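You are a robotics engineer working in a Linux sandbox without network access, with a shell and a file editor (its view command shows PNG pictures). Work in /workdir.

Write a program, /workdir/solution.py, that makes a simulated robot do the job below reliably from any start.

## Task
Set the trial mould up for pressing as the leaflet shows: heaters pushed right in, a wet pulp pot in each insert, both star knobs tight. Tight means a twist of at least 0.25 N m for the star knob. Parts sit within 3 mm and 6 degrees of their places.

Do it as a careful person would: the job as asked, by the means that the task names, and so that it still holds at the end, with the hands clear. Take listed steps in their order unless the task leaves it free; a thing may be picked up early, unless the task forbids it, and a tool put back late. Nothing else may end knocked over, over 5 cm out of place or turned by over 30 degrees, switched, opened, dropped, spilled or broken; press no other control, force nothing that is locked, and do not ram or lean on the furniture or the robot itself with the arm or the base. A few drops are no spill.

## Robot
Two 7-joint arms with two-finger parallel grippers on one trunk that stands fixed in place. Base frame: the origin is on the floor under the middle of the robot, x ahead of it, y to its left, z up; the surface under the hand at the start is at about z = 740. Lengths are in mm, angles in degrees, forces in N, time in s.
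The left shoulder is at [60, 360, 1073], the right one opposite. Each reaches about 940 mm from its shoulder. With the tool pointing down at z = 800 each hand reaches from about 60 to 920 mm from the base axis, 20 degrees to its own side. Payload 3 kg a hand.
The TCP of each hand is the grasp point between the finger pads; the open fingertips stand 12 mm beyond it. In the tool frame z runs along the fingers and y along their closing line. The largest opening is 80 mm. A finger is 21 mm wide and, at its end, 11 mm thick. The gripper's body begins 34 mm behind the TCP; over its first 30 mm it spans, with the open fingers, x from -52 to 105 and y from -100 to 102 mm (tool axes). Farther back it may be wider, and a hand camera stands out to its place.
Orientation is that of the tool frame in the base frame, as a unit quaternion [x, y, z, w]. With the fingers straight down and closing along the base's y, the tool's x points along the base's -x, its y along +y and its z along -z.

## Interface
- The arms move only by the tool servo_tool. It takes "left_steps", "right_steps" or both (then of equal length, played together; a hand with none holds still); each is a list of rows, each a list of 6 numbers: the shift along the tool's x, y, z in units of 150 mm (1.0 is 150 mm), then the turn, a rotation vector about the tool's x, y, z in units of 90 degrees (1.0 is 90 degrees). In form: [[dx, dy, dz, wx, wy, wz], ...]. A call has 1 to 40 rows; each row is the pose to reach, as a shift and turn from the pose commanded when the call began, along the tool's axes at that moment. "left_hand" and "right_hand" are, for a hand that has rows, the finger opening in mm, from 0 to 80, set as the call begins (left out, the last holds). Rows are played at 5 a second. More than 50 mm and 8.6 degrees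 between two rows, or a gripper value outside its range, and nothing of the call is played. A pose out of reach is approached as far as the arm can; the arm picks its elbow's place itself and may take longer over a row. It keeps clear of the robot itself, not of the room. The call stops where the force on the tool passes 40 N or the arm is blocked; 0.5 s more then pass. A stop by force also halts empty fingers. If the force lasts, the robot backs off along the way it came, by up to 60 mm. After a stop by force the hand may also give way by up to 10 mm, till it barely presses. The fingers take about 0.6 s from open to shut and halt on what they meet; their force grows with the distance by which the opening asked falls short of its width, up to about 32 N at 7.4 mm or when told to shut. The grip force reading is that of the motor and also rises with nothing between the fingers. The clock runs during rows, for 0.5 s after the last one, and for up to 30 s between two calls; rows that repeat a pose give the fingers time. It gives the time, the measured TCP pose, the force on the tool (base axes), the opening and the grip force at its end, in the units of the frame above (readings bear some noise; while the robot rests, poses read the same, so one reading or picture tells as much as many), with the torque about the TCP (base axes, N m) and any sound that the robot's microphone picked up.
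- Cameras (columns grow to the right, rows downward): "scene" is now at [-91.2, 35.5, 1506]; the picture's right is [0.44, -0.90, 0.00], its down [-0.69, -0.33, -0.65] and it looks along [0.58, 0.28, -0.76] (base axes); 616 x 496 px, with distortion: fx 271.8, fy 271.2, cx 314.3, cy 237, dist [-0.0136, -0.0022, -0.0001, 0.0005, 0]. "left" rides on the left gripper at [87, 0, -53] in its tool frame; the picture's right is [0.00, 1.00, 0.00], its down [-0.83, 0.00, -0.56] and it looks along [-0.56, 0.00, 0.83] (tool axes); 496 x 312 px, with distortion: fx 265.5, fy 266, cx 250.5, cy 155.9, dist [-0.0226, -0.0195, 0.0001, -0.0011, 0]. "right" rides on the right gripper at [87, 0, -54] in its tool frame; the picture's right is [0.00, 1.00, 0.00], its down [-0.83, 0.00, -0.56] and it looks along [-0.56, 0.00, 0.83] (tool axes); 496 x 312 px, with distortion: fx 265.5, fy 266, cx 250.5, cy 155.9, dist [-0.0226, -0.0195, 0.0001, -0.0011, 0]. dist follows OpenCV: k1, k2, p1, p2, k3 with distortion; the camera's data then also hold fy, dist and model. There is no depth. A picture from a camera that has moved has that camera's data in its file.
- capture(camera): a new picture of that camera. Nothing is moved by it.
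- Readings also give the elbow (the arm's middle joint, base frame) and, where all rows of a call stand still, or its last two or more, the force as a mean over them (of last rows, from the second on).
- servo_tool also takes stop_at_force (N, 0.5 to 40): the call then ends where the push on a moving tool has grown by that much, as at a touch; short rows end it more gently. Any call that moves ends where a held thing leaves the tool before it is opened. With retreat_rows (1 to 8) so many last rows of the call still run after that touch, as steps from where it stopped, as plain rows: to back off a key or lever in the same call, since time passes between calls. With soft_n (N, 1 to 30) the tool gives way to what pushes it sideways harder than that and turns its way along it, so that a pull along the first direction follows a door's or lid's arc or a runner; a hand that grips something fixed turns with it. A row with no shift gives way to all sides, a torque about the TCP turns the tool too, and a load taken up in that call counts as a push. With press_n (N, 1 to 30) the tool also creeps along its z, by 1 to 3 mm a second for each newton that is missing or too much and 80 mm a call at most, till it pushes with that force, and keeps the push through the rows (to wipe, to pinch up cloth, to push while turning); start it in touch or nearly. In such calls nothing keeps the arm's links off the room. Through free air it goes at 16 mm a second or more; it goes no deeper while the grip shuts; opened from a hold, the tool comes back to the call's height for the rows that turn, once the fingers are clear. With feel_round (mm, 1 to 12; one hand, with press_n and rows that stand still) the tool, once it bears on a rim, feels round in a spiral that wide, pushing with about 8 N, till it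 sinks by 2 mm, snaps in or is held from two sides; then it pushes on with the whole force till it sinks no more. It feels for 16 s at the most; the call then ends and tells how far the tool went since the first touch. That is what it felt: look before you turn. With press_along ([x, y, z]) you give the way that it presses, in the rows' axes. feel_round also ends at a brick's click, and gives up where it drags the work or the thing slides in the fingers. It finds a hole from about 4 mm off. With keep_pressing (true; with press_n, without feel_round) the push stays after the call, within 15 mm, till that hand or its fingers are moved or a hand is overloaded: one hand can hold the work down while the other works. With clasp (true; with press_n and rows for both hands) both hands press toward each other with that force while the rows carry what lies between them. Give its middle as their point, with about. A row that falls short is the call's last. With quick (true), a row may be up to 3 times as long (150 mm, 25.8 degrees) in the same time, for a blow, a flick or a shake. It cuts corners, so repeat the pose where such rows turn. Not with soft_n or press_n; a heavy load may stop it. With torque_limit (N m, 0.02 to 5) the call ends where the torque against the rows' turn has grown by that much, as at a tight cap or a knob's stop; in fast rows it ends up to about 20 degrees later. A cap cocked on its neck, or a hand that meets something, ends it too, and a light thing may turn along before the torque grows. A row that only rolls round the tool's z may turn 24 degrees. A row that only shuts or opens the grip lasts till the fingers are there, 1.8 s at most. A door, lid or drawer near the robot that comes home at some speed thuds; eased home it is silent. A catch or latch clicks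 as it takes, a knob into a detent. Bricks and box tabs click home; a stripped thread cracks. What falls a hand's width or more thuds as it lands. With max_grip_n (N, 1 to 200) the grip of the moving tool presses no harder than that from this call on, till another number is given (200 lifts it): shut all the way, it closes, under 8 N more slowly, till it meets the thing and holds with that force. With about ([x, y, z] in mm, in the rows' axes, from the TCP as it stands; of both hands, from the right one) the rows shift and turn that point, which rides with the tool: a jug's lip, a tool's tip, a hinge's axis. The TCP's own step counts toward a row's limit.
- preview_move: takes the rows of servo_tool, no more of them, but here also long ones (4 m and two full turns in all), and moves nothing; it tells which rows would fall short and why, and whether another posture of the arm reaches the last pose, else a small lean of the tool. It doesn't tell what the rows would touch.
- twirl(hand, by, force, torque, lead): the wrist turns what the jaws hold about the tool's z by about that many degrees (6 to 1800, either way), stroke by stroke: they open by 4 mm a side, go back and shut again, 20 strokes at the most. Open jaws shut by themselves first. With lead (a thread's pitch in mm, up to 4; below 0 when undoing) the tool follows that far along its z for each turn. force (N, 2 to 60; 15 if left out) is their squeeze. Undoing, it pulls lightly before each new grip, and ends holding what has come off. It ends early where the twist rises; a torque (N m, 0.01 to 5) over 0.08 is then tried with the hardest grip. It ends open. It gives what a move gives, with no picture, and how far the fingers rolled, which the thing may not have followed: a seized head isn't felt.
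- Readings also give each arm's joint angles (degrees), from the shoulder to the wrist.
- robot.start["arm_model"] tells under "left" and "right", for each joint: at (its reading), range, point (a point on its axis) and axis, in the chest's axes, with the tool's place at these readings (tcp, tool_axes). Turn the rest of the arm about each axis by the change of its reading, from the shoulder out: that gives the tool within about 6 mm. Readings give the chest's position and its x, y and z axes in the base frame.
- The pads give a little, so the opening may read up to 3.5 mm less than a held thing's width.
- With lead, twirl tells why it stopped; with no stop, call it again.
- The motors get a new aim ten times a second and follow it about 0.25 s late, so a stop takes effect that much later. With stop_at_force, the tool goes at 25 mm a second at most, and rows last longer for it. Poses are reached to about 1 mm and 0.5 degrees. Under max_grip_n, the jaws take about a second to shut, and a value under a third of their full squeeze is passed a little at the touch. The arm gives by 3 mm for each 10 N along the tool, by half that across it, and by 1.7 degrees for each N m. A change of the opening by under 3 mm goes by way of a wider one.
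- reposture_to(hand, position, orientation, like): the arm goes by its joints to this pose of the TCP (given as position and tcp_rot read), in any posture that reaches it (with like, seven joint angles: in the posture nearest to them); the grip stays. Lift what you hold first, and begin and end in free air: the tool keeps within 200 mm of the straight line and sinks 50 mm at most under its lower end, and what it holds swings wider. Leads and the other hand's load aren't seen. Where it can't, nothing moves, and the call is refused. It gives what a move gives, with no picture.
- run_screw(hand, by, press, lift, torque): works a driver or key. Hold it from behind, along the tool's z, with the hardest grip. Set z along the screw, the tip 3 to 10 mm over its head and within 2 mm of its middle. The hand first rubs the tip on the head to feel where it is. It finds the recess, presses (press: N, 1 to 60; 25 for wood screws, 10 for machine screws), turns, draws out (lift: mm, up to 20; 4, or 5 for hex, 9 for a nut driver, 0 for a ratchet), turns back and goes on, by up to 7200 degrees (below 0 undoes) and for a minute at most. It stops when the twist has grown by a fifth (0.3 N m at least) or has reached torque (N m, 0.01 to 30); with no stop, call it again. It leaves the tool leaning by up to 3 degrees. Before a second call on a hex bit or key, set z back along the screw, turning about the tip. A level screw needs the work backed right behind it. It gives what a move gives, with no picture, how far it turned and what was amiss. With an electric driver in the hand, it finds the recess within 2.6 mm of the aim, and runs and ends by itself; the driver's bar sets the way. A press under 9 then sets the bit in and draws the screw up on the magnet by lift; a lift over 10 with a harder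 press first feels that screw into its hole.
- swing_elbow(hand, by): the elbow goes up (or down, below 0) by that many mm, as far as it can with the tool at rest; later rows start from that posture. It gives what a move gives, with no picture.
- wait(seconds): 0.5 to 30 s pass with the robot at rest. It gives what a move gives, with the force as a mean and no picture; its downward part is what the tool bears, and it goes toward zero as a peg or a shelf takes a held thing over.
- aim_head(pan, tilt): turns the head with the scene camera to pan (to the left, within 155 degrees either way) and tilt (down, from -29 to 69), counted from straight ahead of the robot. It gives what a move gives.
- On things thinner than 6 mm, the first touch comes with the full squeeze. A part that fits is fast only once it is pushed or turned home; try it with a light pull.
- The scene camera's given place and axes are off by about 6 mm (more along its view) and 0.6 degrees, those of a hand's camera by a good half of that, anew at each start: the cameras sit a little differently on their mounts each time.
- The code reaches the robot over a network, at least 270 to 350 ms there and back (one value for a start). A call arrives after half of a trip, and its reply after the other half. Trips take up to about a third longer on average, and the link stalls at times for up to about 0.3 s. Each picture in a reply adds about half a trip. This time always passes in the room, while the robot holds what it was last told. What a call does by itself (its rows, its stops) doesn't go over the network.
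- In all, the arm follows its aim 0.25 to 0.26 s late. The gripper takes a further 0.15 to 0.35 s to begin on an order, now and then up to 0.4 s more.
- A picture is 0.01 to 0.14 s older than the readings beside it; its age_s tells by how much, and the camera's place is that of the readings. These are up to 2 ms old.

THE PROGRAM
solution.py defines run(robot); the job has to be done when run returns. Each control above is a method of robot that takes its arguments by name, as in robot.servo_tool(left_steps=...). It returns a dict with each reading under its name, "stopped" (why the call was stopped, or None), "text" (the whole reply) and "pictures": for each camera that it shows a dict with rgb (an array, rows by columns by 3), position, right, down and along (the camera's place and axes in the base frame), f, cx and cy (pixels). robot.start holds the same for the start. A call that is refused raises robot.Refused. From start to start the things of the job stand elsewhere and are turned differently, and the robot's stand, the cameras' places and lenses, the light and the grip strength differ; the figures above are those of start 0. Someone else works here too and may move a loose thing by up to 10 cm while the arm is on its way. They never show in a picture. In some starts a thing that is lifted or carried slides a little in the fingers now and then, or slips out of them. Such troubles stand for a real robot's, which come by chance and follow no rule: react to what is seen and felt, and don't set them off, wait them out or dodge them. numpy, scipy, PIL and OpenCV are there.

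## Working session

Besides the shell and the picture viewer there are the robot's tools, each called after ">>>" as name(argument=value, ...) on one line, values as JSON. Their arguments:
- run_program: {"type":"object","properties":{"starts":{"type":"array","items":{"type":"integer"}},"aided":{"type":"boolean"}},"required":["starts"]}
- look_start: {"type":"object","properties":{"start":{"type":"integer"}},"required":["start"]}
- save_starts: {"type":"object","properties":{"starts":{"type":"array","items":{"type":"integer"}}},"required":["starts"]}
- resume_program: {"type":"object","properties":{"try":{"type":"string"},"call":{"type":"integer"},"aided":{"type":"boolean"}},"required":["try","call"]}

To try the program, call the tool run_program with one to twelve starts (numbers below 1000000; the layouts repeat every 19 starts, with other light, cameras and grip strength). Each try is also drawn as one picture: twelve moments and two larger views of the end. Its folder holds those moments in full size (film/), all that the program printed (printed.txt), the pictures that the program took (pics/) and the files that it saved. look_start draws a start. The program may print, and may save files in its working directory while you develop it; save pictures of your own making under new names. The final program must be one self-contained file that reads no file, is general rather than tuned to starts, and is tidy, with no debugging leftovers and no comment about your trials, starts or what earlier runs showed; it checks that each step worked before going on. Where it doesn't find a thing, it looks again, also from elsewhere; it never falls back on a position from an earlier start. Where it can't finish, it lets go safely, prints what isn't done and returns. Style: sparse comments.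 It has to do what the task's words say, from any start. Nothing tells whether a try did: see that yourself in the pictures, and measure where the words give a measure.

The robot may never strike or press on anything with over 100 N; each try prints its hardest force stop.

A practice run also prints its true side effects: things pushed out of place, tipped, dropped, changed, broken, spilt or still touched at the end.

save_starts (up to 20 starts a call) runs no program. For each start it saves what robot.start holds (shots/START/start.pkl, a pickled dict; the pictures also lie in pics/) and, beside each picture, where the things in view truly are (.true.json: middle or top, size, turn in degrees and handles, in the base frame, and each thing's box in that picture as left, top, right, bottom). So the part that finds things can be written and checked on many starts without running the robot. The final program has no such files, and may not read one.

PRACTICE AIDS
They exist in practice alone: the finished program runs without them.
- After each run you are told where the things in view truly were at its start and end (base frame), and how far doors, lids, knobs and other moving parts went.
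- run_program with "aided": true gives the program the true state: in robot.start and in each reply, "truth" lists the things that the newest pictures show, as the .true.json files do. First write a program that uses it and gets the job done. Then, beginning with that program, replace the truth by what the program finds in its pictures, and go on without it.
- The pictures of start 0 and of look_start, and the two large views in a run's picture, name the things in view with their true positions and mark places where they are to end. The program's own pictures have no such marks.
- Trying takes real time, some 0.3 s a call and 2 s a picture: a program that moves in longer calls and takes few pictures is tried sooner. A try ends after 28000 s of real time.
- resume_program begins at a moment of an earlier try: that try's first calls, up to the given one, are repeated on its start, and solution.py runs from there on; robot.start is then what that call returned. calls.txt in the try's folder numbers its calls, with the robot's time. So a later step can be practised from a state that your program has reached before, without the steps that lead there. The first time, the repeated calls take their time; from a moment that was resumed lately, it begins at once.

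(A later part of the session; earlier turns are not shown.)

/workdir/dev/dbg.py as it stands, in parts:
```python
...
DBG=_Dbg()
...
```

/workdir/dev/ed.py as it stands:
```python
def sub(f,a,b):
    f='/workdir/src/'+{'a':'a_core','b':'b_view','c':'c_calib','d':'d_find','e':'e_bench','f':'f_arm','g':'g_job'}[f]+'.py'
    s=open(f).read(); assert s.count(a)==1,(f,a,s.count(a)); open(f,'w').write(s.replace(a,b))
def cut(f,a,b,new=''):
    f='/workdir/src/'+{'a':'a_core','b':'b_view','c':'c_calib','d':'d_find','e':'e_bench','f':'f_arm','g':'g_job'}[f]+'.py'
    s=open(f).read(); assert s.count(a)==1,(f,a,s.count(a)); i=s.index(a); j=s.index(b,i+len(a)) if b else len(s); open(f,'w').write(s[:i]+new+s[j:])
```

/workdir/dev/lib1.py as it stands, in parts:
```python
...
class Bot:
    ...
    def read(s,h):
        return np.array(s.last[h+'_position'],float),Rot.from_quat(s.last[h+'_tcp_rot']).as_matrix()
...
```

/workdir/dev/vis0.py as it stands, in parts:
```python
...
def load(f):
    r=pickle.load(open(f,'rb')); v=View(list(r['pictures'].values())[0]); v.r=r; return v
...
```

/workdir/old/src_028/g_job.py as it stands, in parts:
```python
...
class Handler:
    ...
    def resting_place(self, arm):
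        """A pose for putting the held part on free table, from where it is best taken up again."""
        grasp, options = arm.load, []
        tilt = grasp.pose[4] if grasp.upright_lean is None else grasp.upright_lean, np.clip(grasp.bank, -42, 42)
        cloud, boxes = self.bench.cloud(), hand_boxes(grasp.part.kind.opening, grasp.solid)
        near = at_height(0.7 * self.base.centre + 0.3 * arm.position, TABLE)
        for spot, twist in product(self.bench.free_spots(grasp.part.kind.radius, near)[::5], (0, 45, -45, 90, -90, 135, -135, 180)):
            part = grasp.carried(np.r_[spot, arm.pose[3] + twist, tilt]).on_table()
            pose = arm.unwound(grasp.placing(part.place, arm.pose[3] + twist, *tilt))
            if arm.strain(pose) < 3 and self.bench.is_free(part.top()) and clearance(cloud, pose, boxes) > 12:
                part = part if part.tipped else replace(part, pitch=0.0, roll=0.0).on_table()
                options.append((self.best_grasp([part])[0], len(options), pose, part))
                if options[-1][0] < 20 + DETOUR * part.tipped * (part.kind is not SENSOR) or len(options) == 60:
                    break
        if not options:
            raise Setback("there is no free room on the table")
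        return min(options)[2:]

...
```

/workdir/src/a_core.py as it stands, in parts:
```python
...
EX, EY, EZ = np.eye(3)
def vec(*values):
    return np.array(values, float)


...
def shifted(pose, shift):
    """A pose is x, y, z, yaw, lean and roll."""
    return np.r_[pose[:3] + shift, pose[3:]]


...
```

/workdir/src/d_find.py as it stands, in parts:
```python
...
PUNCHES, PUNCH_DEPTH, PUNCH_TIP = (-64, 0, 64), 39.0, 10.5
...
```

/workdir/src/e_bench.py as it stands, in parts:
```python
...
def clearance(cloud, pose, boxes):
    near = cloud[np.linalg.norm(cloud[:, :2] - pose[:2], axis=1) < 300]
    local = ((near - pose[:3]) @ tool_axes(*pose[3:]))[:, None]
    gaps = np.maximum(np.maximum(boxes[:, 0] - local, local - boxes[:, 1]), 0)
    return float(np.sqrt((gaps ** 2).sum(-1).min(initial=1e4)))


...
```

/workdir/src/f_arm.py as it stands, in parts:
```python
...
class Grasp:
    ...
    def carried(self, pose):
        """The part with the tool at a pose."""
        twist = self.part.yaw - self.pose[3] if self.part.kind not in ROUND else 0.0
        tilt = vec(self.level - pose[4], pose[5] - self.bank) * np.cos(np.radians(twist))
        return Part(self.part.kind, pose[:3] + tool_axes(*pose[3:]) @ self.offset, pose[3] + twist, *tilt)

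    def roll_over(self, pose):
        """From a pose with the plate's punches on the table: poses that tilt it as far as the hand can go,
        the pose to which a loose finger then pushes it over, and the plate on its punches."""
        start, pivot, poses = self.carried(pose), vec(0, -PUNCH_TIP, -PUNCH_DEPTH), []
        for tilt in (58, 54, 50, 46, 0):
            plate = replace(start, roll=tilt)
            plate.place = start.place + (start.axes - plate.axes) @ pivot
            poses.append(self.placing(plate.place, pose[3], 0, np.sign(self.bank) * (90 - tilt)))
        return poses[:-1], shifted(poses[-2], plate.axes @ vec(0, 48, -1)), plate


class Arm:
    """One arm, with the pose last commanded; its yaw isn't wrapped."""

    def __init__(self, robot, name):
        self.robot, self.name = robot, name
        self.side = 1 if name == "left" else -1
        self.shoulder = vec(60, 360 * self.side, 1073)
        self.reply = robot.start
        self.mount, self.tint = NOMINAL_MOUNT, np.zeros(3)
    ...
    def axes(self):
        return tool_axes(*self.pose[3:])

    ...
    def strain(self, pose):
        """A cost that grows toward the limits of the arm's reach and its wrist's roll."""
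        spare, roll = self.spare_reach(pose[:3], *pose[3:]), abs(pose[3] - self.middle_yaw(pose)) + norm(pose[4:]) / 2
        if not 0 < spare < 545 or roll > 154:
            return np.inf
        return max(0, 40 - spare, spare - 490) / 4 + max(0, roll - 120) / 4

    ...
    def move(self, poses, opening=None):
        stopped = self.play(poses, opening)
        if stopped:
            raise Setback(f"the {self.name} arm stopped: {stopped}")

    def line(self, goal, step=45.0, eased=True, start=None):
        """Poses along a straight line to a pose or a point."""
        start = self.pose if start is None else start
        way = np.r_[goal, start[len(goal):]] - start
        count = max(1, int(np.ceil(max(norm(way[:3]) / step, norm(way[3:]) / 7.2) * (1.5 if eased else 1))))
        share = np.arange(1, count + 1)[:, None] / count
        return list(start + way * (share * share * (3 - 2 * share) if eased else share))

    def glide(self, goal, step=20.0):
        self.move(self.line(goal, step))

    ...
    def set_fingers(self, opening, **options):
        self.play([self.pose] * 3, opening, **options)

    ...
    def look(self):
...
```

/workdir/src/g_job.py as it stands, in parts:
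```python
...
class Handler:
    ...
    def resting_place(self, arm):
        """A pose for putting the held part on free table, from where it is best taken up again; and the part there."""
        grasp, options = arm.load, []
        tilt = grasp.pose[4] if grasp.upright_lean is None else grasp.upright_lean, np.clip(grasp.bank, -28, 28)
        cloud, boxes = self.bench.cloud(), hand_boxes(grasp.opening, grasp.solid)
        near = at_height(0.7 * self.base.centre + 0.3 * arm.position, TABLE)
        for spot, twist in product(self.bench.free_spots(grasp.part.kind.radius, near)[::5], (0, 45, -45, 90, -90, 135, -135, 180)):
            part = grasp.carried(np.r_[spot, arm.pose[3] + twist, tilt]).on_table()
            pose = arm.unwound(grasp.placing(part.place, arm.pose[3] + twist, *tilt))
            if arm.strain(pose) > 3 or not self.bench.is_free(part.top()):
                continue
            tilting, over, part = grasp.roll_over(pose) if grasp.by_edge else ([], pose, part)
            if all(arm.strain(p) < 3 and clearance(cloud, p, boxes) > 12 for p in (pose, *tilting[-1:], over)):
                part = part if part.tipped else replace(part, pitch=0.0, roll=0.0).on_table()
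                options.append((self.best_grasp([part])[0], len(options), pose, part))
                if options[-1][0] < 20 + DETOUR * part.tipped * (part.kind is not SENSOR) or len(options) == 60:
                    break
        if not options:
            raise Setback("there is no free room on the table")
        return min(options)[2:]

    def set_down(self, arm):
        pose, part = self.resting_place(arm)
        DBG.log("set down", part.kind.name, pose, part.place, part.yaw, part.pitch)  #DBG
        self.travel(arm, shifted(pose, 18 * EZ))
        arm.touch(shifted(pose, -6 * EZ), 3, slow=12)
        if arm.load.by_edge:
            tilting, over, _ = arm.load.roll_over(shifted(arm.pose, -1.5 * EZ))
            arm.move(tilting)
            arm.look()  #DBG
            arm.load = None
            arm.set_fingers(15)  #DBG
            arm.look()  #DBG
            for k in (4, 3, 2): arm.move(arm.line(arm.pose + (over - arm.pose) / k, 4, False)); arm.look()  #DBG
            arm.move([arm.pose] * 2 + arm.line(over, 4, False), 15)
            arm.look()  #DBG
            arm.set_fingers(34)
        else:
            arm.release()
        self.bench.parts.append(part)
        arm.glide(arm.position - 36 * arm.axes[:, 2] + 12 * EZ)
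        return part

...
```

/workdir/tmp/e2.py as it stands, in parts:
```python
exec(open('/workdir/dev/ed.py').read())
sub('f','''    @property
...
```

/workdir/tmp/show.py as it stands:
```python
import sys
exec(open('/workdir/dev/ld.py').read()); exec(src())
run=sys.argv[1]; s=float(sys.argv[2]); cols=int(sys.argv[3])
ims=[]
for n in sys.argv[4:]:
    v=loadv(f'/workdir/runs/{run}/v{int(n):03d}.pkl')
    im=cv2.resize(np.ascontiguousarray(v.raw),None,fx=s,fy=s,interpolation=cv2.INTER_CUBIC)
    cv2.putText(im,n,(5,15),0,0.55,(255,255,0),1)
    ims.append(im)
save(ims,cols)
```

```bash
cd /workdir && cat src/b_view.py src/c_calib.py dev/dbg.py dev/build.py dev/ed.py dev/ex22.py; ls dev runs | head -200
```

```text
# ---------------------------------------------------------------- pictures

def edge_field(tone, blur):
    """Edge strength (0 to 1) and doubled gradient angle, as complex numbers."""
    down, across = np.gradient(cv2.GaussianBlur(tone, (0, 0), blur), axis=(0, 1))
    field = ((down + 1j * across) ** 2).sum(-1)
    return (field / (np.abs(field) + 0.03 ** 2)).astype(np.complex64)


class View:
    """A hand camera's picture, placed by the tool's pose and the camera's mount."""

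    def __init__(self, picture, tcp, axes, opening, mount):
        self.rgb = cv2.GaussianBlur(picture["rgb"].astype(np.float32), (0, 0), 0.5)
        self.height, self.width = self.rgb.shape[:2]
        self.focal = vec(picture["f"], picture.get("fy", picture["f"]))
        self.middle = vec(picture["cx"], picture["cy"])
        self.dist = picture.get("dist", [0.0] * 5)
        self.tcp, self.tool, self.opening = tcp, axes, opening
        self.place(mount)

    def place(self, mount):
        self.eye = self.tcp + self.tool @ mount[0]
        self.axes = self.tool @ mount[1]
        self.clear = np.ones((self.height, self.width), np.uint8)
        for side in (-1, 1):
            for inner, outer, back, front in ((0, 16, -14, 13), (4, 29, -36, -8)):
                box = corners((-11.5, side * (self.opening / 2 + inner - 1), back),
                              (11.5, side * (self.opening / 2 + outer), front))
                self.paint(self.clear, self.tcp + box @ self.tool.T)

    def set_tint(self, tint):
        """Lightness, and redness and blueness against green, all relative to the table."""
        red, green, blue = np.moveaxis(np.log(self.rgb + 6) - tint.astype(np.float32), -1, 0)
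        self.tone = np.dstack([green, red - green, blue - green])
        self.fields = [np.dstack([f.real, f.imag]) for f in (edge_field(self.tone, blur) for blur in (0.7, 1.4))]

    def support(self, points, tangents):
        """How well the picture's edges run along a model's (1 at best), and the share in sight."""
        pixels = self.project(points)
        du, dv = (self.project(points + 0.2 * tangents) - pixels).T
        doubled = 2 * np.arctan2(du, dv)
        field = self.fields[norm(points[0] - self.eye) < 190]
        agreement = -(self.sample(field, pixels) * np.c_[np.cos(doubled), np.sin(doubled)]).sum(1)
        facing = tangents.any(1)
        seen = self.sees(points) & facing
        return agreement[seen].sum() / max(seen.sum(), 1), seen.sum() / max(facing.sum(), 1)

    def paint(self, mask, solid, value=0):
        hull = cv2.convexHull(np.clip(self.project(solid), -2000, 2000).astype(np.int32))
        cv2.fillConvexPoly(mask, hull, value)

    def project(self, points):
        q = (points - self.eye) @ self.axes
        depth = np.maximum(q[..., 2], 1.0)
        x, y = q[..., 0] / depth, q[..., 1] / depth
        k1, k2, p1, p2, k3 = self.dist
        r2 = np.minimum(x * x + y * y, 1.6)
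        gain = 1 + r2 * (k1 + r2 * (k2 + r2 * k3))
        u = x * gain + 2 * p1 * x * y + p2 * (r2 + 2 * x * x)
        v = y * gain + p1 * (r2 + 2 * y * y) + 2 * p2 * x * y
        return np.stack([u, v], -1) * self.focal + self.middle

    def ray(self, pixel):
        matrix = np.array([[self.focal[0], 0, self.middle[0]], [0, self.focal[1], self.middle[1]], [0, 0, 1]])
        x, y = cv2.undistortPoints(vec(*pixel).reshape(1, 1, 2), matrix, vec(*self.dist)).ravel()
        return self.axes @ vec(x, y, 1)

    def on_level(self, pixel, z):
        ray = self.ray(pixel)
        return self.eye + ray * (z - self.eye[2]) / min(ray[2], -1e-3)

    def sample(self, image, pixels, smooth=cv2.INTER_LINEAR):
        flat = pixels.ndim == 2
        grid = np.clip(pixels[None] if flat else pixels, -9, 2000).astype(np.float32)
        out = cv2.remap(image, grid[..., 0], grid[..., 1], smooth, borderMode=cv2.BORDER_REPLICATE)
        return out[0] if flat else out

    def sees(self, points, mask=None):
        pixels = self.project(points)
        inside = (pixels > 2).all(-1) & (pixels < (self.width - 3, self.height - 3)).all(-1)
        return inside & (self.sample(self.clear if mask is None else mask, pixels, cv2.INTER_NEAREST) > 0)

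    def colour(self, points):
        return self.sample(self.rgb, self.project(points))

    def edges(self, points, tangents, reach):
        """The picture's edges within `reach` pixels of model edges: places, normals, validity."""
        pixels = self.project(points)
        along = self.project(points + 0.2 * tangents) - pixels
        along /= np.linalg.norm(along, axis=1, keepdims=True) + 1e-9
        normal = np.c_[-along[:, 1], along[:, 0]]
        offsets = np.arange(-reach - 1, reach + 1.01, 0.25)
        line = pixels[:, None] + offsets[:, None] * normal[:, None]
        profile = sum(self.sample(self.rgb, line + k * along[:, None], cv2.INTER_CUBIC) for k in (-0.7, 0, 0.7)) / 3
        slope = np.linalg.norm(profile[:, 4:] - profile[:, :-4], axis=2)
        offsets = offsets[2:-2]
        peaks = (slope[:, 1:-1] >= slope[:, :-2]) & (slope[:, 1:-1] > slope[:, 2:])
        score = slope[:, 1:-1] * peaks * np.exp(-0.5 * (offsets[1:-1] / reach) ** 2)
        rows, best = np.arange(len(points)), score.argmax(1) + 1
        before, peak, after = slope[rows, best - 1], slope[rows, best], slope[rows, best + 1]
        shift = offsets[best] + 0.125 * (before - after) / np.minimum(before - 2 * peak + after, -1e-6)
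        return pixels + shift[:, None] * normal, normal, score.max(1) > 5


def fit_edges(views, model, guess, spread, reaches=(4, 2, 1.5), masks=None):
    """Moves a model's edges onto the pictures' edges.

    model(view, parameters) gives points and tangents (zero where hidden); spread is the guess's uncertainty.
    Returns the parameters, the share of the visible edges that fit, and their number."""
    guess = vec(*guess)
    best, share, count = guess, 0.0, 0
    for reach in reaches:
        matches, visible = [], 0
        for i, view in enumerate(views):
            points, tangents = model(view, best)
            found, normal, valid = view.edges(points, tangents, reach)
            seen = view.sees(points, masks and masks[i]) & tangents.any(1)
            visible += seen.sum()
            matches.append((view, valid & seen, found[valid & seen], normal[valid & seen]))
        if sum(len(m[2]) for m in matches) < 6:
            return best, 0.0, 0

        def misfit(p):
            return np.concatenate([((view.project(model(view, p)[0][used]) - found) * normal).sum(1)
                                   for view, used, found, normal in matches])

        def cost(p):
            error, scale = misfit(p), 0.3 * reach
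            robust = np.sign(error) * scale * np.sqrt(np.log1p((error / scale) ** 2))
            return np.r_[robust, (p - guess) / spread]

        best = guess + least_squares(lambda d: cost(guess + d), best - guess, max_nfev=15).x
        count = int((np.abs(misfit(best)) < 1.0).sum())
        share = count / visible
    return best, share, count


def table_tint(views):
    points = Grid(vec(560, 250, TABLE), (180, 420), 8).points
    tones = np.log(np.vstack([view.colour(points)[view.sees(points)] for view in views]) + 6)
    return np.median(tones - tones[:, 1:2], axis=0) + np.median(tones[:, 1])


COLOURS = {
    "table": lambda light, red, blue: (abs(red + blue) < 0.10) & (abs(red - blue) < 0.08),
    "brass": lambda light, red, blue: (red - blue > 0.33) & (blue < -0.14) | (light > 0.55) & (blue < -0.06) & (red > -0.05),
    "pulp": lambda light, red, blue: (abs(red - 0.17) < 0.07) & (abs(blue) < 0.045) & (light > -0.4),
    "beige": lambda light, red, blue: (abs(red - 0.17) < 0.08) & (abs(red - blue - 0.23) < 0.08),
    "blue": lambda light, red, blue: (blue > 0.2) & (blue - red > 0.3),
    "green": lambda light, red, blue: (red < -0.17) & (blue < -0.12),
    "red": lambda light, red, blue: (red > 0.33) & (blue > -0.1),
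    "pale": lambda light, red, blue: (abs(red - 0.13) < 0.09) & (abs(blue - 0.08) < 0.1) & (red + blue > 0.11) & (light > -0.35),
    "steel": lambda light, red, blue: (abs(red - 0.11) < 0.09) & (blue > 0.03) & (blue < 0.2) & (red - blue < 0.07),
    "black": lambda light, red, blue: (light < -0.2) & (red + blue > 0.07) & (abs(red - blue) < 0.25),
}


def coloured(tone, colour):
    return COLOURS[colour](*np.moveaxis(tone, -1, 0))


class Grid:
    """Level raster, with x along its rows and y along its columns."""

    def __init__(self, centre, half, step):
        self.step = step
        x, y = (c + np.arange(-h, h + 1e-6, step) for c, h in zip(centre, np.broadcast_to(half, 2)))
        self.points = np.stack(np.broadcast_arrays(x[:, None], y[None], centre[2]), -1).astype(float)

    def total(self, field, offsets, weights=None):
        """At each cell, the weighted sum of a field over a pattern of offsets."""
        cells = np.rint(offsets[:, :2] / self.step).astype(int)
        rim = np.abs(cells).max()
        padded = np.pad(field, rim)
        rows, columns = field.shape
        out = np.zeros_like(field)
        for k, (i, j) in enumerate(cells + rim):
            part = padded[i:i + rows, j:j + columns]
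            out += part if weights is None else part * weights[k]
        return out

    def peaks(self, score, least, apart):
        size = 2 * int(apart / self.step) + 1
        cells = np.argwhere((score >= least) & (score == ndimage.maximum_filter(score, size)))
        return sorted(map(tuple, cells), key=lambda cell: -score[cell])


class Level:
    """A picture laid out on a level plane, where patterns of edges and colours are sought."""

    def __init__(self, view, grid):
        self.grid = grid
        self.seen = view.sees(grid.points).astype(np.float32)
        self.tone = view.sample(view.tone, view.project(grid.points))
        self.edge = self.seen * edge_field(self.tone, 0.9)

    def blank(self, view, solid):
        """Leaves out what a known solid covers."""
        mask = np.ones_like(view.clear)
        view.paint(mask, solid)
        outside = view.sees(self.grid.points, mask)
        self.seen *= outside
        self.edge *= outside

    def edge_score(self, points, tangents):
        """How well edges run along the pattern (1 at best), and the share of it in sight."""
        weights = (-(tangents[:, 0] - 1j * tangents[:, 1]) ** 2).astype(np.complex64)
        seen = self.grid.total(self.seen, points)
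        return self.grid.total(self.edge, points, weights).real / np.maximum(seen, 1), seen / len(points)

    def colour_score(self, points, colour):
        hits = self.grid.total(coloured(self.tone, colour) * self.seen, points)
        return hits / np.maximum(self.grid.total(self.seen, points), 1)


NOMINAL_MOUNT = (vec(86.6, 0, -53.5), turn(-34.3 * EY) @ np.c_[EY, -EX, EZ])
PAD_FACE, PAD_TIP, PAD_BACK, PAD_OUTER, FINGER_OUTER = 9.0, 10.5, -4.7, 9.4, 14.4


def finger_edges(opening, extra):
    edges = []
    for side in (-1, 1):
        def point(out, z):
            return PAD_FACE, side * (opening / 2 + extra + out), z
        edges += [segment(point(PAD_OUTER, PAD_BACK + 3), point(PAD_OUTER, PAD_TIP - 2), 8),
                  segment(point(FINGER_OUTER, PAD_BACK + 3), point(FINGER_OUTER, PAD_TIP - 2), 5),
                  segment(point(2.5, PAD_TIP), point(PAD_OUTER - 1, PAD_TIP), 7),
                  segment(point(6.5, PAD_BACK), point(PAD_OUTER - 1, PAD_BACK), 3)]
    return join(edges)


def rough_camera_shift(views):
    """Slides a pattern of dark pads and light fingers over the pictures."""
    y, z = np.meshgrid(np.arange(-80, 80.1, 0.5), np.arange(-22, 32.1, 0.5))
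    plane = np.stack([np.full_like(y, PAD_FACE), y, z], -1)
    sums = [cv2.integral(np.log(view.colour(view.tcp + plane @ view.tool.T).mean(-1) + 10)) for view in views]
    dy, dz = np.meshgrid(np.arange(-11, 11.1, 0.5), np.arange(-13, 13.1, 0.5))

    def contrast(table, opening, stretch):
        def mean(y0, y1, z0, z1):
            a, b = (np.rint((v + dy + 80) * 2).astype(int) for v in np.sort((opening / 2 + vec(y0, y1)) * stretch))
            c, d = (np.rint((v + dz + 22) * 2).astype(int) for v in (z0, z1))
            return (table[d, b] - table[d, a] - table[c, b] + table[c, a]) / ((b - a) * (d - c))
        low, high = PAD_BACK, PAD_TIP
        return (2 * (mean(10, 14, low + 1, high - 1) - mean(6, 9.5, low + 1, high - 1))
                + mean(7, 9.5, low - 3, low - 0.5) - mean(7, 9.5, low + 0.5, low + 3)
                + np.maximum(mean(2, 9, high + 0.5, high + 3) - mean(2, 9, high - 3, high - 0.5), 0))

    scales = np.arange(0.88, 1.121, 0.01)
    scores = np.array([sum(contrast(table, view.opening, side * scale) for view, table in zip(views, sums)
                           for side in (-1, 1)) for scale in scales])
    k, row, column = np.unravel_index(scores.argmax(), scores.shape)
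    pad = vec(PAD_FACE, 0, (PAD_TIP + PAD_BACK) / 2)
    return (pad - NOMINAL_MOUNT[0]) - (pad + vec(0, dy[row, column], dz[row, column]) - NOMINAL_MOUNT[0]) / scales[k]


def calibrate(views):
    """The camera's true mount, from the fingers in pictures placed with the nominal one."""
    place, axes = NOMINAL_MOUNT

    def model(view, p):
        points, tangents = finger_edges(view.opening, p[6])
        back = turn(p[3:6])
        return view.tcp + (place + (points - place - p[:3]) @ back) @ view.tool.T, tangents @ back @ view.tool.T

    p, share, _ = fit_edges(views, model, np.r_[rough_camera_shift(views), 0, 0, 0, 0],
                            vec(3, 3, 3, 0.3, 0.3, 0.3, 0.1), (3, 2, 1.5), [np.ones_like(v.clear) for v in views])
    DBG.log("calib", p, share)  #DBG
    return (place + p[:3], turn(p[3:6]) @ axes) if share > 0.6 else None


import pickle, time
class _Dbg:
    def __init__(s): s.n=0; s.truth=None; s.quiet=False; s.budget=10
    def log(s,*a):
        with open('log.txt','a') as f: print(*a,file=f)
    def move(s,a):
        r=a.reply; p,R=a.measured; s.clock=r['clock']
        extra=[l[:110] for l in r['text'].split('\n') if l and not l.startswith(('left_','right_','chest','head','clock','left joints','right joints','stops so far'))]
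        import sys
        f=sys._getframe(2); names=[]
        while f and len(names)<4 and f.f_code.co_name!='run': names.append(f.f_code.co_name); f=f.f_back
        s.log(f"  M {r['clock']:.1f} {a.name[0]} {'<'.join(names)} aim",np.round(a.position,1),f"{a.pose[3]:.0f} {a.pose[4]:.0f} {a.pose[5]:.0f} d",np.round(p-a.position,1),'r',np.round(rotvec(R@a.axes.T),1),'F',a.reading('contact_force'),'T',a.reading('wrist_torque'),'w',a.width,a.reading('gripper_force'),'J',np.round(a.reading('joint angles')).astype(int).tolist(),extra or '')
    def picture(s,a,r):
        s.n+=1; s.truth=r.get('truth')
        pic=dict(r['pictures'][a.name]); pic['rgb']=cv2.imencode('.png',pic['rgb'][:,:,::-1])[1].tobytes()
        pickle.dump(dict(pic=pic,truth=s.truth,hand=a.name,aim=(a.position,a.axes,a.pose[3],a.pose[4]),anchored=a.anchored,measured=a.measured,width=a.width,mount=a.mount,tint=a.tint,load=a.load and a.load.part.kind.name,clock=a.reply['clock']),open(f'v{s.n:03d}.pkl','wb'))
        s.log(f"  P v{s.n:03d}",*[f"{t['name'][-6:]} {t['centre']} y{t['yaw']:.0f} t{t['tilt']}" for t in (s.truth or []) if norm((vec(*t['centre'])-a.position)[:2])<45])
    def bench(s,b):
        s.log('BENCH',b.base.centre,round(b.base.yaw,1),[(p.kind.name[-6:],p.place.round().tolist(),round(p.yaw),round(p.pitch),round(p.roll)) for p in b.parts])
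    def setback(s,e):
        s.log('SETBACK',e); print(f"{s.clock:.0f} SB",str(e)[:70]); s.budget-=1
        if s.budget<0: raise RuntimeError('dev budget')
DBG=_Dbg()
np.set_printoptions(precision=2,suppress=True,linewidth=200)
import glob,sys,re
final='final' in sys.argv
text=''.join(open(f).read() for f in sorted(glob.glob('/workdir/src/*.py')))
extra=[a for a in sys.argv[1:] if a.endswith('.py')]
if final:
    text=''.join(l for l in text.splitlines(True) if '#DBG' not in l)
else:
    text+='\n'+open('/workdir/dev/dbg.py').read()+''.join(open(e).read() for e in extra)
open('/workdir/solution.py','w').write(text.rstrip()+'\n')
compile(text,'solution.py','exec')
def sub(f,a,b):
    f='/workdir/src/'+{'a':'a_core','b':'b_view','c':'c_calib','d':'d_find','e':'e_bench','f':'f_arm','g':'g_job'}[f]+'.py'
    s=open(f).read(); assert s.count(a)==1,(f,a,s.count(a)); open(f,'w').write(s.replace(a,b))
def cut(f,a,b,new=''):
    f='/workdir/src/'+{'a':'a_core','b':'b_view','c':'c_calib','d':'d_find','e':'e_bench','f':'f_arm','g':'g_job'}[f]+'.py'
    s=open(f).read(); assert s.count(a)==1,(f,a,s.count(a)); i=s.index(a); j=s.index(b,i+len(a)) if b else len(s); open(f,'w').write(s[:i]+new+s[j:])

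def tr(job,arm,name):
    r=job.robot.capture(camera=arm.name); DBG.picture(arm,r)
    return [(t['centre'],t['yaw'],t['tilt']) for t in r['truth'] if t['name']==name and norm(vec(*t['centre'])-arm.position)<110]
def say(*a): DBG.log('SAY',*a)

def run(robot):
    job=Job(robot); job.survey()
    p=job.bench.loose(PLATE)
    if p and p[0].tipped:
        arm=job.pick(p); job.set_down(arm); say('end',tr(job,arm,'punch plate')); return
    loose=job.bench.loose; every=job.present
    job.present=lambda kind,parts=None: every(kind,[p for p in loose(kind) if p.tipped])
    for kind in (SENSOR,INSERT,POT,SLEEVE):
        print(kind.name,job.persist(job.advance,kind))
dev:
build.py
dbg.py
ed.py
ex1.py
ex10.py
ex11.py
ex12.py
ex13.py
ex14.py
ex15.py
ex16.py
ex17.py
ex18.py
ex19.py
ex2.py
ex20.py
ex21.py
ex22.py
ex3.py
ex4.py
ex5.py
ex6.py
ex7.py
ex8.py
ex9.py
ld.py
lg.py
lgl.py
lib0.py
lib1.py
mont.py
pr.py
show.py
st.py
vis0.py

runs:
002_start1
003_start8
004_start8
005_start27
005_start8
006_start8
007_start8
008_start8
009_start8
010_start8
011_start27
011_start8
012_start27
013_start27
014_start27
015_start27
016_start27
017_start27
018_start27
018_start46
018_start65
018_start8
019_start19
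019_start20
019_start21
019_start22
019_start23
019_start24
019_start25
019_start26
019_start28
019_start29
020_start19
020_start20
020_start21
020_start22
020_start23
020_start24
020_start25
020_start26
020_start27
020_start28
021_start19
021_start21
021_start22
021_start27
022_start19
022_start21
022_start27
023_start29
023_start30
023_start31
023_start32
023_start33
023_start35
023_start36
023_start37
024_start20
024_start32
024_start35
025_start35
026_start35
027_start22
027_start34
028_start34
028_start35
029_start21
029_start26
029_start34
029_start35
030_start20
030_start34
031_start20
031_start24
031_start34
```

```bash
cd /workdir && cat dev/lg.py dev/lgl.py dev/st.py dev/show.py; for r in 031_start34 031_start20 031_start24; do echo == $r; grep -n "set down" runs/$r/log.txt; awk '/set down/{f=1} f' runs/$r/log.txt | cut -c1-230 | head -40; done
```

```text
import sys,re
L=open(f'/workdir/runs/{sys.argv[1]}/log.txt').read().split('\n')
t0,t1=float(sys.argv[2]),float(sys.argv[3]); t=0; x=len(sys.argv)>4
for l in L:
    m=re.match(r'  M ([\d.]+)',l)
    if m: t=float(m[1])
    if t0<=t<=t1 and 'survey<' not in l and not re.match(r'  P v\d+$',l) and not l.startswith(('leaflet','calib')) and (x or 'anchor<' not in l and not l.startswith(('base fit','plates'))):
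        l=l.replace('play<','').replace('move<','').replace('<complete','').replace("stopped in row","row").replace("the force on the tool changed by as much as was asked; the commanded pose now li","TOUCH")
        if not x: l=re.sub(r' r \[.*?\]','',l); l=re.sub(r' T \[.*?\]','',l); l=re.sub(r' J \[.*?\]','',l); l=re.sub(r'(<\w+)(<\w+)+',r'\1',l); l=re.sub(r'(\d)\.0\b',r'\1',l)
        l=re.sub(r'\((left|right) hand\)','',l); l=re.sub(r'\s+',' ',l).replace('[ ','[').replace(' ]',']').replace(', ',' ').replace(' aim','')
        print(l[:330 if x else 170])
import sys,re
L=open(f'/workdir/runs/{sys.argv[1]}/log.txt').read().split('\n')[int(sys.argv[2])-1:int(sys.argv[3])]
x=len(sys.argv)>4
for l in L:
    if 'survey<' not in l and not re.match(r'  P v\d+$',l) and not l.startswith(('leaflet','calib')) and (x or 'anchor<' not in l and not l.startswith(('base fit','plates'))):
        l=l.replace('play<','').replace('move<','').replace('<complete','').replace("stopped in row","row").replace("the force on the tool changed by as much as was asked; the commanded pose now li","TOUCH")
        if not x: l=re.sub(r' r \[.*?\]','',l); l=re.sub(r' T \[.*?\]','',l); l=re.sub(r' J \[.*?\]','',l); l=re.sub(r'(<\w+)(<\w+)+',r'\1',l); l=re.sub(r'(\d)\.0\b',r'\1',l)
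        l=re.sub(r'\((left|right) hand\)','',l); l=re.sub(r'\s+',' ',l).replace('[ ','[').replace(' ]',']').replace(', ',' ').replace(' aim','')
        print(l[:330 if x else 160])
import sys,glob,re
for d in sorted(glob.glob(f'/workdir/runs/{sys.argv[1]}_*')):
    L=open(d+'/log.txt').read().split('\n')
    step=[l for l in L if l.startswith('STEP')][-1]
    print(d.split('/')[-1],step,[l[8:60] for l in L if l.startswith('SETBACK')])
import sys
exec(open('/workdir/dev/ld.py').read()); exec(src())
ims=[]
for a in sys.argv[3:]:
    r,n=a.split(':'); v=loadv(glob.glob(f'/workdir/runs/{r.split("_")[0]}_start{r.split("_")[1]}/v{int(n):03d}.pkl')[0])
    s=float(sys.argv[1]); im=cv2.resize(np.ascontiguousarray(v.raw),None,fx=s,fy=s,interpolation=cv2.INTER_CUBIC)
    cv2.putText(im,a,(5,15),0,0.55,(255,255,0),1); ims.append(im)
save(ims,int(sys.argv[2]))
== 031_start34
44:set down punch plate [728.   656.   791.28 -15.06   0.    28.  ] [722.89 634.86 779.  ] 164.93974334130385 0.0
set down punch plate [728.   656.   791.28 -15.06   0.    28.  ] [722.89 634.86 779.  ] 164.93974334130385 0.0
  M 73.9 l play<move<travel<set_down aim [728.  656.  809.3] -15 0 28 d [ 0.1 -0.7  0.6] r [-0.2  0.  -0.2] F [-0.4, 0.0, -3.8] T [-0.04, 0.01, -0.02] w 9.4 42.8 J [0, 50, -25, 95, -12, 24, -19] 
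  M 76.7 l play<touch<set_down aim [728.  656.  785.3] -15 0 28 d [0.8 0.5 6.3] r [-0.2  0.  -0.1] F [-0.7, 0.0, -3.4] T [-0.08, -0.01, 0.01] w 9.4 43.2 J [-1, 52, -25, 93, -12, 23, -18] ['stopped in row 10 (left hand): the force 
  M 78.3 l play<move<set_down aim [724.2 641.9 791.2] -15 0 44 d [ 1.  -0.5  0.6] r [-0.3 -0.  -0.1] F [0.4, -0.6, -0.8] T [-0.06, 0.1, 0.01] w 9.4 43.0 J [18, 60, -43, 99, -19, 15, 0] 
  P v015  plate [728.0, 650.0, 761.0] y-15 t47
  M 81.5 l play<set_fingers<set_down aim [724.2 641.9 791.2] -15 0 44 d [ 0.6 -1.8  1.2] r [-0.3 -0.  -0.1] F [-0.4, 3.0, 2.5] T [0.08, 0.03, 0.0] w 15.1 1.1 J [18, 60, -43, 99, -19, 15, 0] 
  P v016  plate [728.0, 652.0, 760.0] y-15 t54
  M 83.7 l play<move<set_down aim [721.1 630.3 791. ] -15 0 44 d [-0.1  1.3  2.1] r [ 0.1  0.  -0. ] F [-0.3, 1.9, 3.4] T [0.05, 0.01, -0.03] w 15.1 1.5 J [20, 60, -44, 101, -19, 14, 2] 
  P v017  plate [727.0, 646.0, 762.0] y-15 t38
  M 85.8 l play<move<set_down aim [718.  618.8 790.7] -15 0 44 d [ 0.3 -0.5 -1.4] r [-0.1 -0.1  0. ] F [0.0, -1.0, 1.2] T [-0.01, -0.01, -0.02] w 14.5 0.6 J [22, 60, -45, 102, -19, 15, 3] 
  P v018  plate [725.0, 640.0, 762.0] y-15 t21
  M 88.0 l play<move<set_down aim [714.9 607.2 790.5] -15 0 44 d [ 0.7  0.1 -0.9] r [-0.3 -0.1  0. ] F [-0.5, -0.5, -0.4] T [0.0, 0.01, 0.0] w 14.5 0.0 J [24, 59, -45, 103, -19, 14, 4] 
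  P v019  plate [723.0, 632.0, 760.0] y-15 t0
  M 90.5 l play<move<set_down aim [711.7 595.6 790.2] -15 0 44 d [-0.1  0.  -0.2] r [-0.2  0.   0.1] F [0.6, -0.9, 0.7] T [-0.01, -0.02, 0.01] w 14.5 0.0 J [25, 59, -46, 105, -19, 15, 4] 
  P v020  plate [723.0, 632.0, 760.0] y-15 t0
  M 92.8 l play<set_fingers<set_down aim [711.7 595.6 790.2] -15 0 44 d [-0.  -0.1 -0.3] r [-0.2  0.   0.1] F [-0.2, -0.1, 0.0] T [-0.01, 0.0, 0.01] w 33.3 0.0 J [25, 59, -46, 105, -19, 15, 4] 
  M 94.5 l play<move<glide<set_down aim [705.2 571.4 828.1] -15 0 44 d [-1.  -0.7 -1.6] r [-0.2 -0.1  0. ] F [0.6, 0.5, -0.6] T [0.02, 0.04, -0.03] w 33.3 0.0 J [30, 53, -48, 110, -20, 17, 4] 
  P v021
SAY end [([723.0, 632.0, 760.0], -15.0, 0)]
== 031_start20
44:set down punch plate [488.   704.   791.28   7.51   0.   -28.  ] [485.95 725.66 779.  ] 7.514216776067634 0.0
set down punch plate [488.   704.   791.28   7.51   0.   -28.  ] [485.95 725.66 779.  ] 7.514216776067634 0.0
  M 75.0 l play<move<travel<set_down aim [488.  704.  809.3] 8 0 -28 d [-2.   0.2 -1.4] r [-0.1  0.1 -0.1] F [0.9, 0.0, -4.0] T [0.06, 0.01, -0.03] w 9.8 32.3 J [-40, 33, -5, 112, 30, 57, -59] 
  M 77.7 l play<touch<set_down aim [488.  704.  785.3] 8 0 -28 d [1.5 1.8 6.3] r [-0.1  0.1 -0.1] F [0.0, 0.0, -3.8] T [0.08, -0.06, -0.02] w 9.8 33.0 J [-40, 35, -4, 111, 30, 56, -59] ['stopped in row 9 (left hand): the force on 
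  M 79.3 l play<move<set_down aim [486.1 718.4 791.2] 8 0 -44 d [1.8 0.5 1.6] r [0.2 0.1 0. ] F [0.3, -0.4, 0.1] T [0.05, 0.07, -0.04] w 9.8 32.9 J [-48, 43, -2, 99, 34, 74, -62] 
  P v015  plate [488.0, 709.0, 761.0] y8 t47
  M 81.8 l play<set_fingers<set_down aim [486.1 718.4 791.2] 8 0 -44 d [1.7 0.4 1.6] r [0.2 0.1 0.1] F [0.1, 0.1, -0.5] T [-0.02, 0.03, -0.02] w 14.8 0.2 J [-48, 43, -2, 99, 34, 74, -62] 
  P v016  plate [488.0, 708.0, 758.0] y8 t65
  M 84.0 l play<move<set_down aim [484.5 730.3 791. ] 8 0 -44 d [0.4 0.3 0.4] r [0.3 0.1 0.1] F [-0.9, -0.5, -1.0] T [-0.02, 0.01, -0.02] w 14.8 0.1 J [-49, 44, -2, 97, 33, 75, -62] 
  P v017  plate [488.0, 708.0, 758.0] y8 t65
  M 86.2 l play<move<set_down aim [483.  742.2 790.7] 8 0 -44 d [ 0.6 -0.6  0.5] r [0.2 0.1 0.1] F [0.7, 0.1, -0.6] T [0.0, -0.03, 0.0] w 14.8 0.0 J [-49, 46, -2, 94, 33, 76, -62] 
  P v018  plate [488.0, 708.0, 758.0] y8 t65
  M 88.4 l play<move<set_down aim [481.4 754.1 790.5] 8 0 -44 d [ 0.1 -1.1  1.7] r [0.2 0.1 0.1] F [-0.6, 0.7, 0.4] T [-0.03, 0.05, 0.01] w 14.8 0.0 J [-50, 47, -3, 92, 32, 78, -62] 
  P v019
  M 91.0 l play<move<set_down aim [479.8 766.  790.2] 8 0 -44 d [ 0.1 -1.1  0.5] r [0.2 0.1 0.1] F [0.3, 0.0, 0.3] T [0.03, 0.02, 0.01] w 14.8 0.1 J [-51, 48, -3, 90, 32, 79, -62] 
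  P v020
  M 93.3 l play<set_fingers<set_down aim [479.8 766.  790.2] 8 0 -44 d [ 0.4 -1.3  0.9] r [-0.   0.1  0.1] F [0.4, -0.5, -0.3] T [0.01, 0.0, 0.0] w 33.8 0.0 J [-51, 48, -3, 89, 32, 79, -62] 
  M 94.9 l play<move<glide<set_down aim [476.5 790.8 828.1] 8 0 -44 d [1.5 0.1 0.9] r [0.1 0.1 0.1] F [-0.1, -0.2, -1.0] T [-0.01, 0.02, 0.0] w 33.8 0.0 J [-52, 47, -4, 85, 31, 85, -61] 
  P v021
SAY end [([488.0, 708.0, 758.0], 8.0, 65)]
== 031_start24
44:set down punch plate [520.   704.   791.28 -99.79   0.    28.  ] [498.52 707.35 779.  ] 80.2100733344626 0.0
set down punch plate [520.   704.   791.28 -99.79   0.    28.  ] [498.52 707.35 779.  ] 80.2100733344626 0.0
  M 77.2 l play<move<travel<set_down aim [520.  704.  809.3] -100 0 28 d [-0.2  1.1  0.3] r [-0.   0.2  0.2] F [0.8, -0.7, -3.8] T [0.01, 0.05, 0.0] w 9.6 24.5 J [-89, 41, 43, 131, -21, 4, -135] 
  M 79.6 l play<touch<set_down aim [520.  704.  785.3] -100 0 28 d [1.  0.7 8.4] r [0.1 0.2 0.3] F [0.3, -0.8, -3.2] T [0.06, 0.07, 0.01] w 9.6 24.9 J [-86, 43, 41, 130, -22, 3, -135] ['stopped in row 8 (left hand): the force on t
  M 81.3 l play<move<set_down aim [505.6 706.5 793.3] -100 0 44 d [ 1.4 -2.4  1.8] r [ 0.3  0.2 -0.2] F [0.6, 0.5, -5.1] T [0.03, 0.08, -0.02] w 9.6 25.1 J [-104, 57, 50, 134, -29, -6, -144] 
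  P v015  plate [517.0, 705.0, 760.0] y80 t48
  M 83.7 l play<set_fingers<set_down aim [505.6 706.5 793.3] -100 0 44 d [-0.4  0.3  0.8] r [-0.3  0.1 -0. ] F [-0.1, -0.7, -0.4] T [0.0, -0.02, -0.01] w 14.7 0.0 J [-104, 58, 51, 133, -29, -5, -144] 
  P v016  plate [518.0, 705.0, 758.0] y80 t65
  M 86.2 l play<move<set_down aim [493.8 708.5 793.1] -100 0 44 d [ 0.8 -0.3  0.4] r [-0.3  0.1 -0. ] F [0.3, -0.1, 0.2] T [-0.02, 0.0, 0.01] w 14.7 0.0 J [-106, 58, 51, 134, -30, -5, -145] 
  P v017  plate [518.0, 705.0, 758.0] y80 t65
  M 88.5 l play<move<set_down aim [482.  710.6 792.8] -100 0 44 d [ 0.4 -1.1  0.3] r [-0.2  0.  -0. ] F [0.1, 0.5, 0.5] T [0.01, -0.02, -0.02] w 14.7 0.0 J [-109, 58, 51, 136, -31, -5, -146] 
  P v018  plate [518.0, 705.0, 758.0] y80 t65
  M 90.8 l play<move<set_down aim [470.2 712.6 792.6] -100 0 44 d [-0.4 -0.3  0.9] r [-0.2  0.  -0. ] F [-0.4, 0.1, -0.4] T [0.0, 0.0, 0.05] w 14.7 0.0 J [-111, 58, 52, 137, -32, -4, -146] 
  P v019
  M 93.5 l play<move<set_down aim [458.3 714.6 792.3] -100 0 44 d [ 0.7 -1.1 -0. ] r [-0.2  0.  -0. ] F [0.2, 0.6, 0.4] T [0.02, 0.06, 0.02] w 14.7 0.1 J [-113, 58, 52, 138, -32, -4, -147] 
  P v020
  M 96.0 l play<set_fingers<set_down aim [458.3 714.6 792.3] -100 0 44 d [ 0.8 -1.  -0. ] r [-0.3  0.1 -0. ] F [0.2, 0.8, 1.0] T [-0.02, 0.01, -0.01] w 33.8 0.1 J [-113, 58, 52, 138, -32, -4, -147] 
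  M 97.7 l play<move<glide<set_down aim [433.7 718.9 830.2] -100 0 44 d [-0.2 -1.2 -0.2] r [-0.3  0.3 -0.1] F [0.1, 0.0, -0.6] T [0.01, 0.02, -0.01] w 33.8 0.1 J [-123, 55, 59, 142, -33, 1, -146] 
  P v021
SAY end []
```

```bash
cd /workdir && cat > tmp/e.py <<'E'
exec(open('/workdir/dev/ed.py').read())
cut('f','    def roll_over(self, pose):','class Arm:','''    def roll_over(self, pose):
        """From a pose with the tilted plate's punches on the table: the pose to which a loose finger
        pushes it over, and the plate on its punches."""
        tilted = self.carried(pose)
        plate = replace(tilted, roll=0.0)
        plate.place = tilted.place + (tilted.axes - plate.axes) @ vec(0, -PUNCH_TIP, -PUNCH_DEPTH)
        return shifted(pose, 46 * plate.axes[:, 1]), plate


''')
sub('g','np.clip(grasp.bank, -28, 28)','np.clip(grasp.bank, -42, 42)')
sub('g','''            tilting, over, part = grasp.roll_over(pose) if grasp.by_edge else ([], pose, part)
            if all(arm.strain(p) < 3 and clearance(cloud, p, boxes) > 12 for p in (pose, *tilting[-1:], over)):''','''            over, part = grasp.roll_over(pose) if grasp.by_edge else (pose, part)
            if all(arm.strain(p) < 3 and clearance(cloud, p, boxes) > 12 for p in (pose, over)):''')
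cut('g','            tilting, over, _ = arm.load.roll_over','            arm.set_fingers(34)','''            # Pressed down first, the upper finger stays behind the plate as the grip opens.
            arm.look()  #DBG
            arm.glide(shifted(arm.pose, -3.5 * EZ))
            arm.look()  #DBG
            over, arm.load = arm.load.roll_over(arm.pose)[0], None
            arm.set_fingers(13.5)
            arm.look()  #DBG
            for k in (4, 3, 2): arm.move(arm.line(arm.pose + (over - arm.pose) / k, 4, False)); arm.look()  #DBG
            arm.move(arm.line(over, 4, False))
            arm.look()  #DBG
''')
E
python3 tmp/e.py && python3 dev/build.py dev/ex22.py && sed -n '/def set_down/,/def fetch/p' src/g_job.py
```

```text
    def set_down(self, arm):
        pose, part = self.resting_place(arm)
        DBG.log("set down", part.kind.name, pose, part.place, part.yaw, part.pitch)  #DBG
        self.travel(arm, shifted(pose, 18 * EZ))
        arm.touch(shifted(pose, -6 * EZ), 3, slow=12)
        if arm.load.by_edge:
            # Pressed down first, the upper finger stays behind the plate as the grip opens.
            arm.look()  #DBG
            arm.glide(shifted(arm.pose, -3.5 * EZ))
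            arm.look()  #DBG
            over, arm.load = arm.load.roll_over(arm.pose)[0], None
            arm.set_fingers(13.5)
            arm.look()  #DBG
            for k in (4, 3, 2): arm.move(arm.line(arm.pose + (over - arm.pose) / k, 4, False)); arm.look()  #DBG
            arm.move(arm.line(over, 4, False))
            arm.look()  #DBG
            arm.set_fingers(34)
        else:
            arm.release()
        self.bench.parts.append(part)
        arm.glide(arm.position - 36 * arm.axes[:, 2] + 12 * EZ)
        return part

    def fetch(self, parts):
```

>>> run_program(starts=[20,24,34], aided=true)

```text
start 20: the program ran to its end; ended at 94 s after 45 calls; force stops 0; side effects: none; picture: runs/032_start20/film.png
truly, at the start (base frame, mm): cartridge heater middle [536.0, -7.0, 764.0], turned -55.0 degrees; cavity insert middle [461.0, 432.0, 760.0], turned -23.0 degrees; wet pulp pot middle [475.0, 312.0, 756.0], turned -50.0 degrees; cartridge heater middle [569.0, -55.0, 764.0], turned -55.0 degrees; cavity insert middle [460.0, 507.0, 760.0], turned -90.0 degrees; wet pulp pot middle [571.0, 420.0, 756.0], turned -58.0 degrees; cartridge heater middle [603.0, -102.0, 764.0], turned -55.0 degrees; cavity insert middle [431.0, 596.0, 760.0], turned -33.0 degrees; wet pulp pot middle [552.0, 627.0, 756.0], turned -67.0 degrees; heat sensor middle [432.0, 161.0, 759.0], turned 98.0 degrees; punch plate middle [630.0, 637.0, 758.0], turned -82.0 degrees; stop sleeve middle [494.0, 167.0, 758.0], turned 18.0 degrees; stop sleeve middle [741.0, -95.0, 758.0], turned 96.0 degrees; star knob middle [574.0, -259.0, 749.0], turned -144.0 degrees; star knob middle [827.0, -118.0, 749.0], turned -69.0 degrees; mould base middle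 [605.0, 200.0, 794.0], turned -90.0 degrees
truly, at the end (base frame, mm): cartridge heater middle [536.0, -7.0, 764.0], turned -55.0 degrees; cavity insert middle [461.0, 432.0, 760.0], turned -23.0 degrees; wet pulp pot middle [475.0, 312.0, 756.0], turned -50.0 degrees; cartridge heater middle [569.0, -55.0, 764.0], turned -55.0 degrees; cavity insert middle [460.0, 507.0, 760.0], turned -90.0 degrees; wet pulp pot middle [571.0, 420.0, 756.0], turned -58.0 degrees; cartridge heater middle [603.0, -102.0, 764.0], turned -55.0 degrees; cavity insert middle [431.0, 596.0, 760.0], turned -33.0 degrees; wet pulp pot middle [552.0, 627.0, 756.0], turned -67.0 degrees; heat sensor middle [432.0, 161.0, 759.0], turned 98.0 degrees; punch plate middle [506.0, 692.0, 758.0], turned 8.0 degrees; stop sleeve middle [494.0, 167.0, 758.0], turned 18.0 degrees; stop sleeve middle [741.0, -95.0, 758.0], turned 96.0 degrees; star knob middle [574.0, -259.0, 749.0], turned -144.0 degrees; star knob middle [827.0, -118.0, 749.0], turned -69.0 degrees; white plate rest middle [683.0, 527.0, 758.0], turned -87.0 degrees

start 24: the program ran to its end; ended at 97 s after 45 calls; force stops 0; side effects: none; picture: runs/032_start24/film.png
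truly, at the start (base frame, mm): cartridge heater middle [423.0, 38.0, 764.0], turned -100.0 degrees; cavity insert middle [411.0, 327.0, 760.0], turned 149.0 degrees; wet pulp pot middle [488.0, 440.0, 756.0], turned -82.0 degrees; cartridge heater middle [413.0, -19.0, 764.0], turned -100.0 degrees; cavity insert middle [394.0, 446.0, 760.0], turned 118.0 degrees; wet pulp pot middle [564.0, 476.0, 756.0], turned -116.0 degrees; cartridge heater middle [403.0, -76.0, 764.0], turned -100.0 degrees; cavity insert middle [381.0, 635.0, 760.0], turned -178.0 degrees; wet pulp pot middle [578.0, 602.0, 756.0], turned 9.0 degrees; heat sensor middle [672.0, 97.0, 759.0], turned 75.0 degrees; punch plate middle [707.0, 523.0, 759.0], turned 80.0 degrees; stop sleeve middle [518.0, 70.0, 758.0], turned 26.0 degrees; stop sleeve middle [380.0, 170.0, 758.0], turned 42.0 degrees; star knob middle [615.0, -71.0, 749.0], turned 93.0 degrees; star knob middle [659.0, -144.0, 749.0], turned 132.0 degrees; mould base middle [555.0, 250.0, 794.0], turned -90.0 degrees
truly, at the end (base frame, mm): cartridge heater middle [423.0, 38.0, 764.0], turned -100.0 degrees; cavity insert middle [411.0, 327.0, 760.0], turned 149.0 degrees; wet pulp pot middle [488.0, 440.0, 756.0], turned -82.0 degrees; cartridge heater middle [413.0, -19.0, 764.0], turned -100.0 degrees; cavity insert middle [394.0, 446.0, 760.0], turned 118.0 degrees; wet pulp pot middle [564.0, 476.0, 756.0], turned -116.0 degrees; cartridge heater middle [403.0, -76.0, 764.0], turned -100.0 degrees; cavity insert middle [381.0, 635.0, 760.0], turned -178.0 degrees; wet pulp pot middle [578.0, 602.0, 756.0], turned 9.0 degrees; heat sensor middle [672.0, 97.0, 759.0], turned 75.0 degrees; punch plate middle [530.0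, 702.0, 758.0], turned 80.0 degrees; stop sleeve middle [518.0, 70.0, 758.0], turned 26.0 degrees; stop sleeve middle [380.0, 170.0, 758.0], turned 42.0 degrees; star knob middle [615.0, -71.0, 749.0], turned 93.0 degrees; star knob middle [659.0, -144.0, 749.0], turned 132.0 degrees; white plate rest middle [654.0, 492.0, 758.0], turned -90.0 degrees

start 34: the program ran to its end; ended at 91 s after 45 calls; force stops 0; side effects: none; picture: runs/032_start34/film.png
truly, at the start (base frame, mm): cartridge heater middle [362.0, -31.0, 764.0], turned -82.0 degrees; cavity insert middle [387.0, 268.0, 760.0], turned -56.0 degrees; wet pulp pot middle [489.0, 377.0, 756.0], turned 51.0 degrees; cartridge heater middle [369.0, -89.0, 764.0], turned -82.0 degrees; cavity insert middle [372.0, 380.0, 760.0], turned -144.0 degrees; wet pulp pot middle [421.0, 472.0, 756.0], turned 160.0 degrees; cartridge heater middle [377.0, -146.0, 764.0], turned -82.0 degrees; cavity insert middle [511.0, 646.0, 760.0], turned 128.0 degrees; wet pulp pot middle [417.0, 585.0, 756.0], turned 10.0 degrees; heat sensor middle [660.0, 5.0, 759.0], turned 6.0 degrees; punch plate middle [642.0, 447.0, 758.0], turned -105.0 degrees; stop sleeve middle [709.0, -184.0, 758.0], turned -125.0 degrees; stop sleeve middle [580.0, -56.0, 758.0], turned -150.0 degrees; star knob middle [485.0, -220.0, 749.0], turned 162.0 degrees; star knob middle [551.0, -241.0, 749.0], turned 121.0 degrees; mould base middle [505.0, 150.0, 794.0], turned -90.0 degrees
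truly, at the end (base frame, mm): cartridge heater middle [362.0, -31.0, 764.0], turned -82.0 degrees; cavity insert middle [387.0, 268.0, 760.0], turned -56.0 degrees; wet pulp pot middle [489.0, 377.0, 756.0], turned 51.0 degrees; cartridge heater middle [369.0, -89.0, 764.0], turned -82.0 degrees; cavity insert middle [372.0, 380.0, 760.0], turned -144.0 degrees; wet pulp pot middle [421.0, 472.0, 756.0], turned 160.0 degrees; cartridge heater middle [377.0, -146.0, 764.0], turned -82.0 degrees; cavity insert middle [511.0, 646.0, 760.0], turned 128.0 degrees; wet pulp pot middle [417.0, 585.0, 756.0], turned 10.0 degrees; heat sensor middle [660.0, 5.0, 759.0], turned 6.0 degrees; punch plate middle [750.0, 595.0, 760.0], turned -105.0 degrees; stop sleeve middle [709.0, -184.0, 758.0], turned -125.0 degrees; stop sleeve middle [580.0, -56.0, 758.0], turned -150.0 degrees; star knob middle [485.0, -220.0, 749.0], turned 162.0 degrees; star knob middle [551.0, -241.0, 749.0], turned 121.0 degrees; rubber mallet middle [865.0, 570.0, 769.0], turned -98.0 degrees
```

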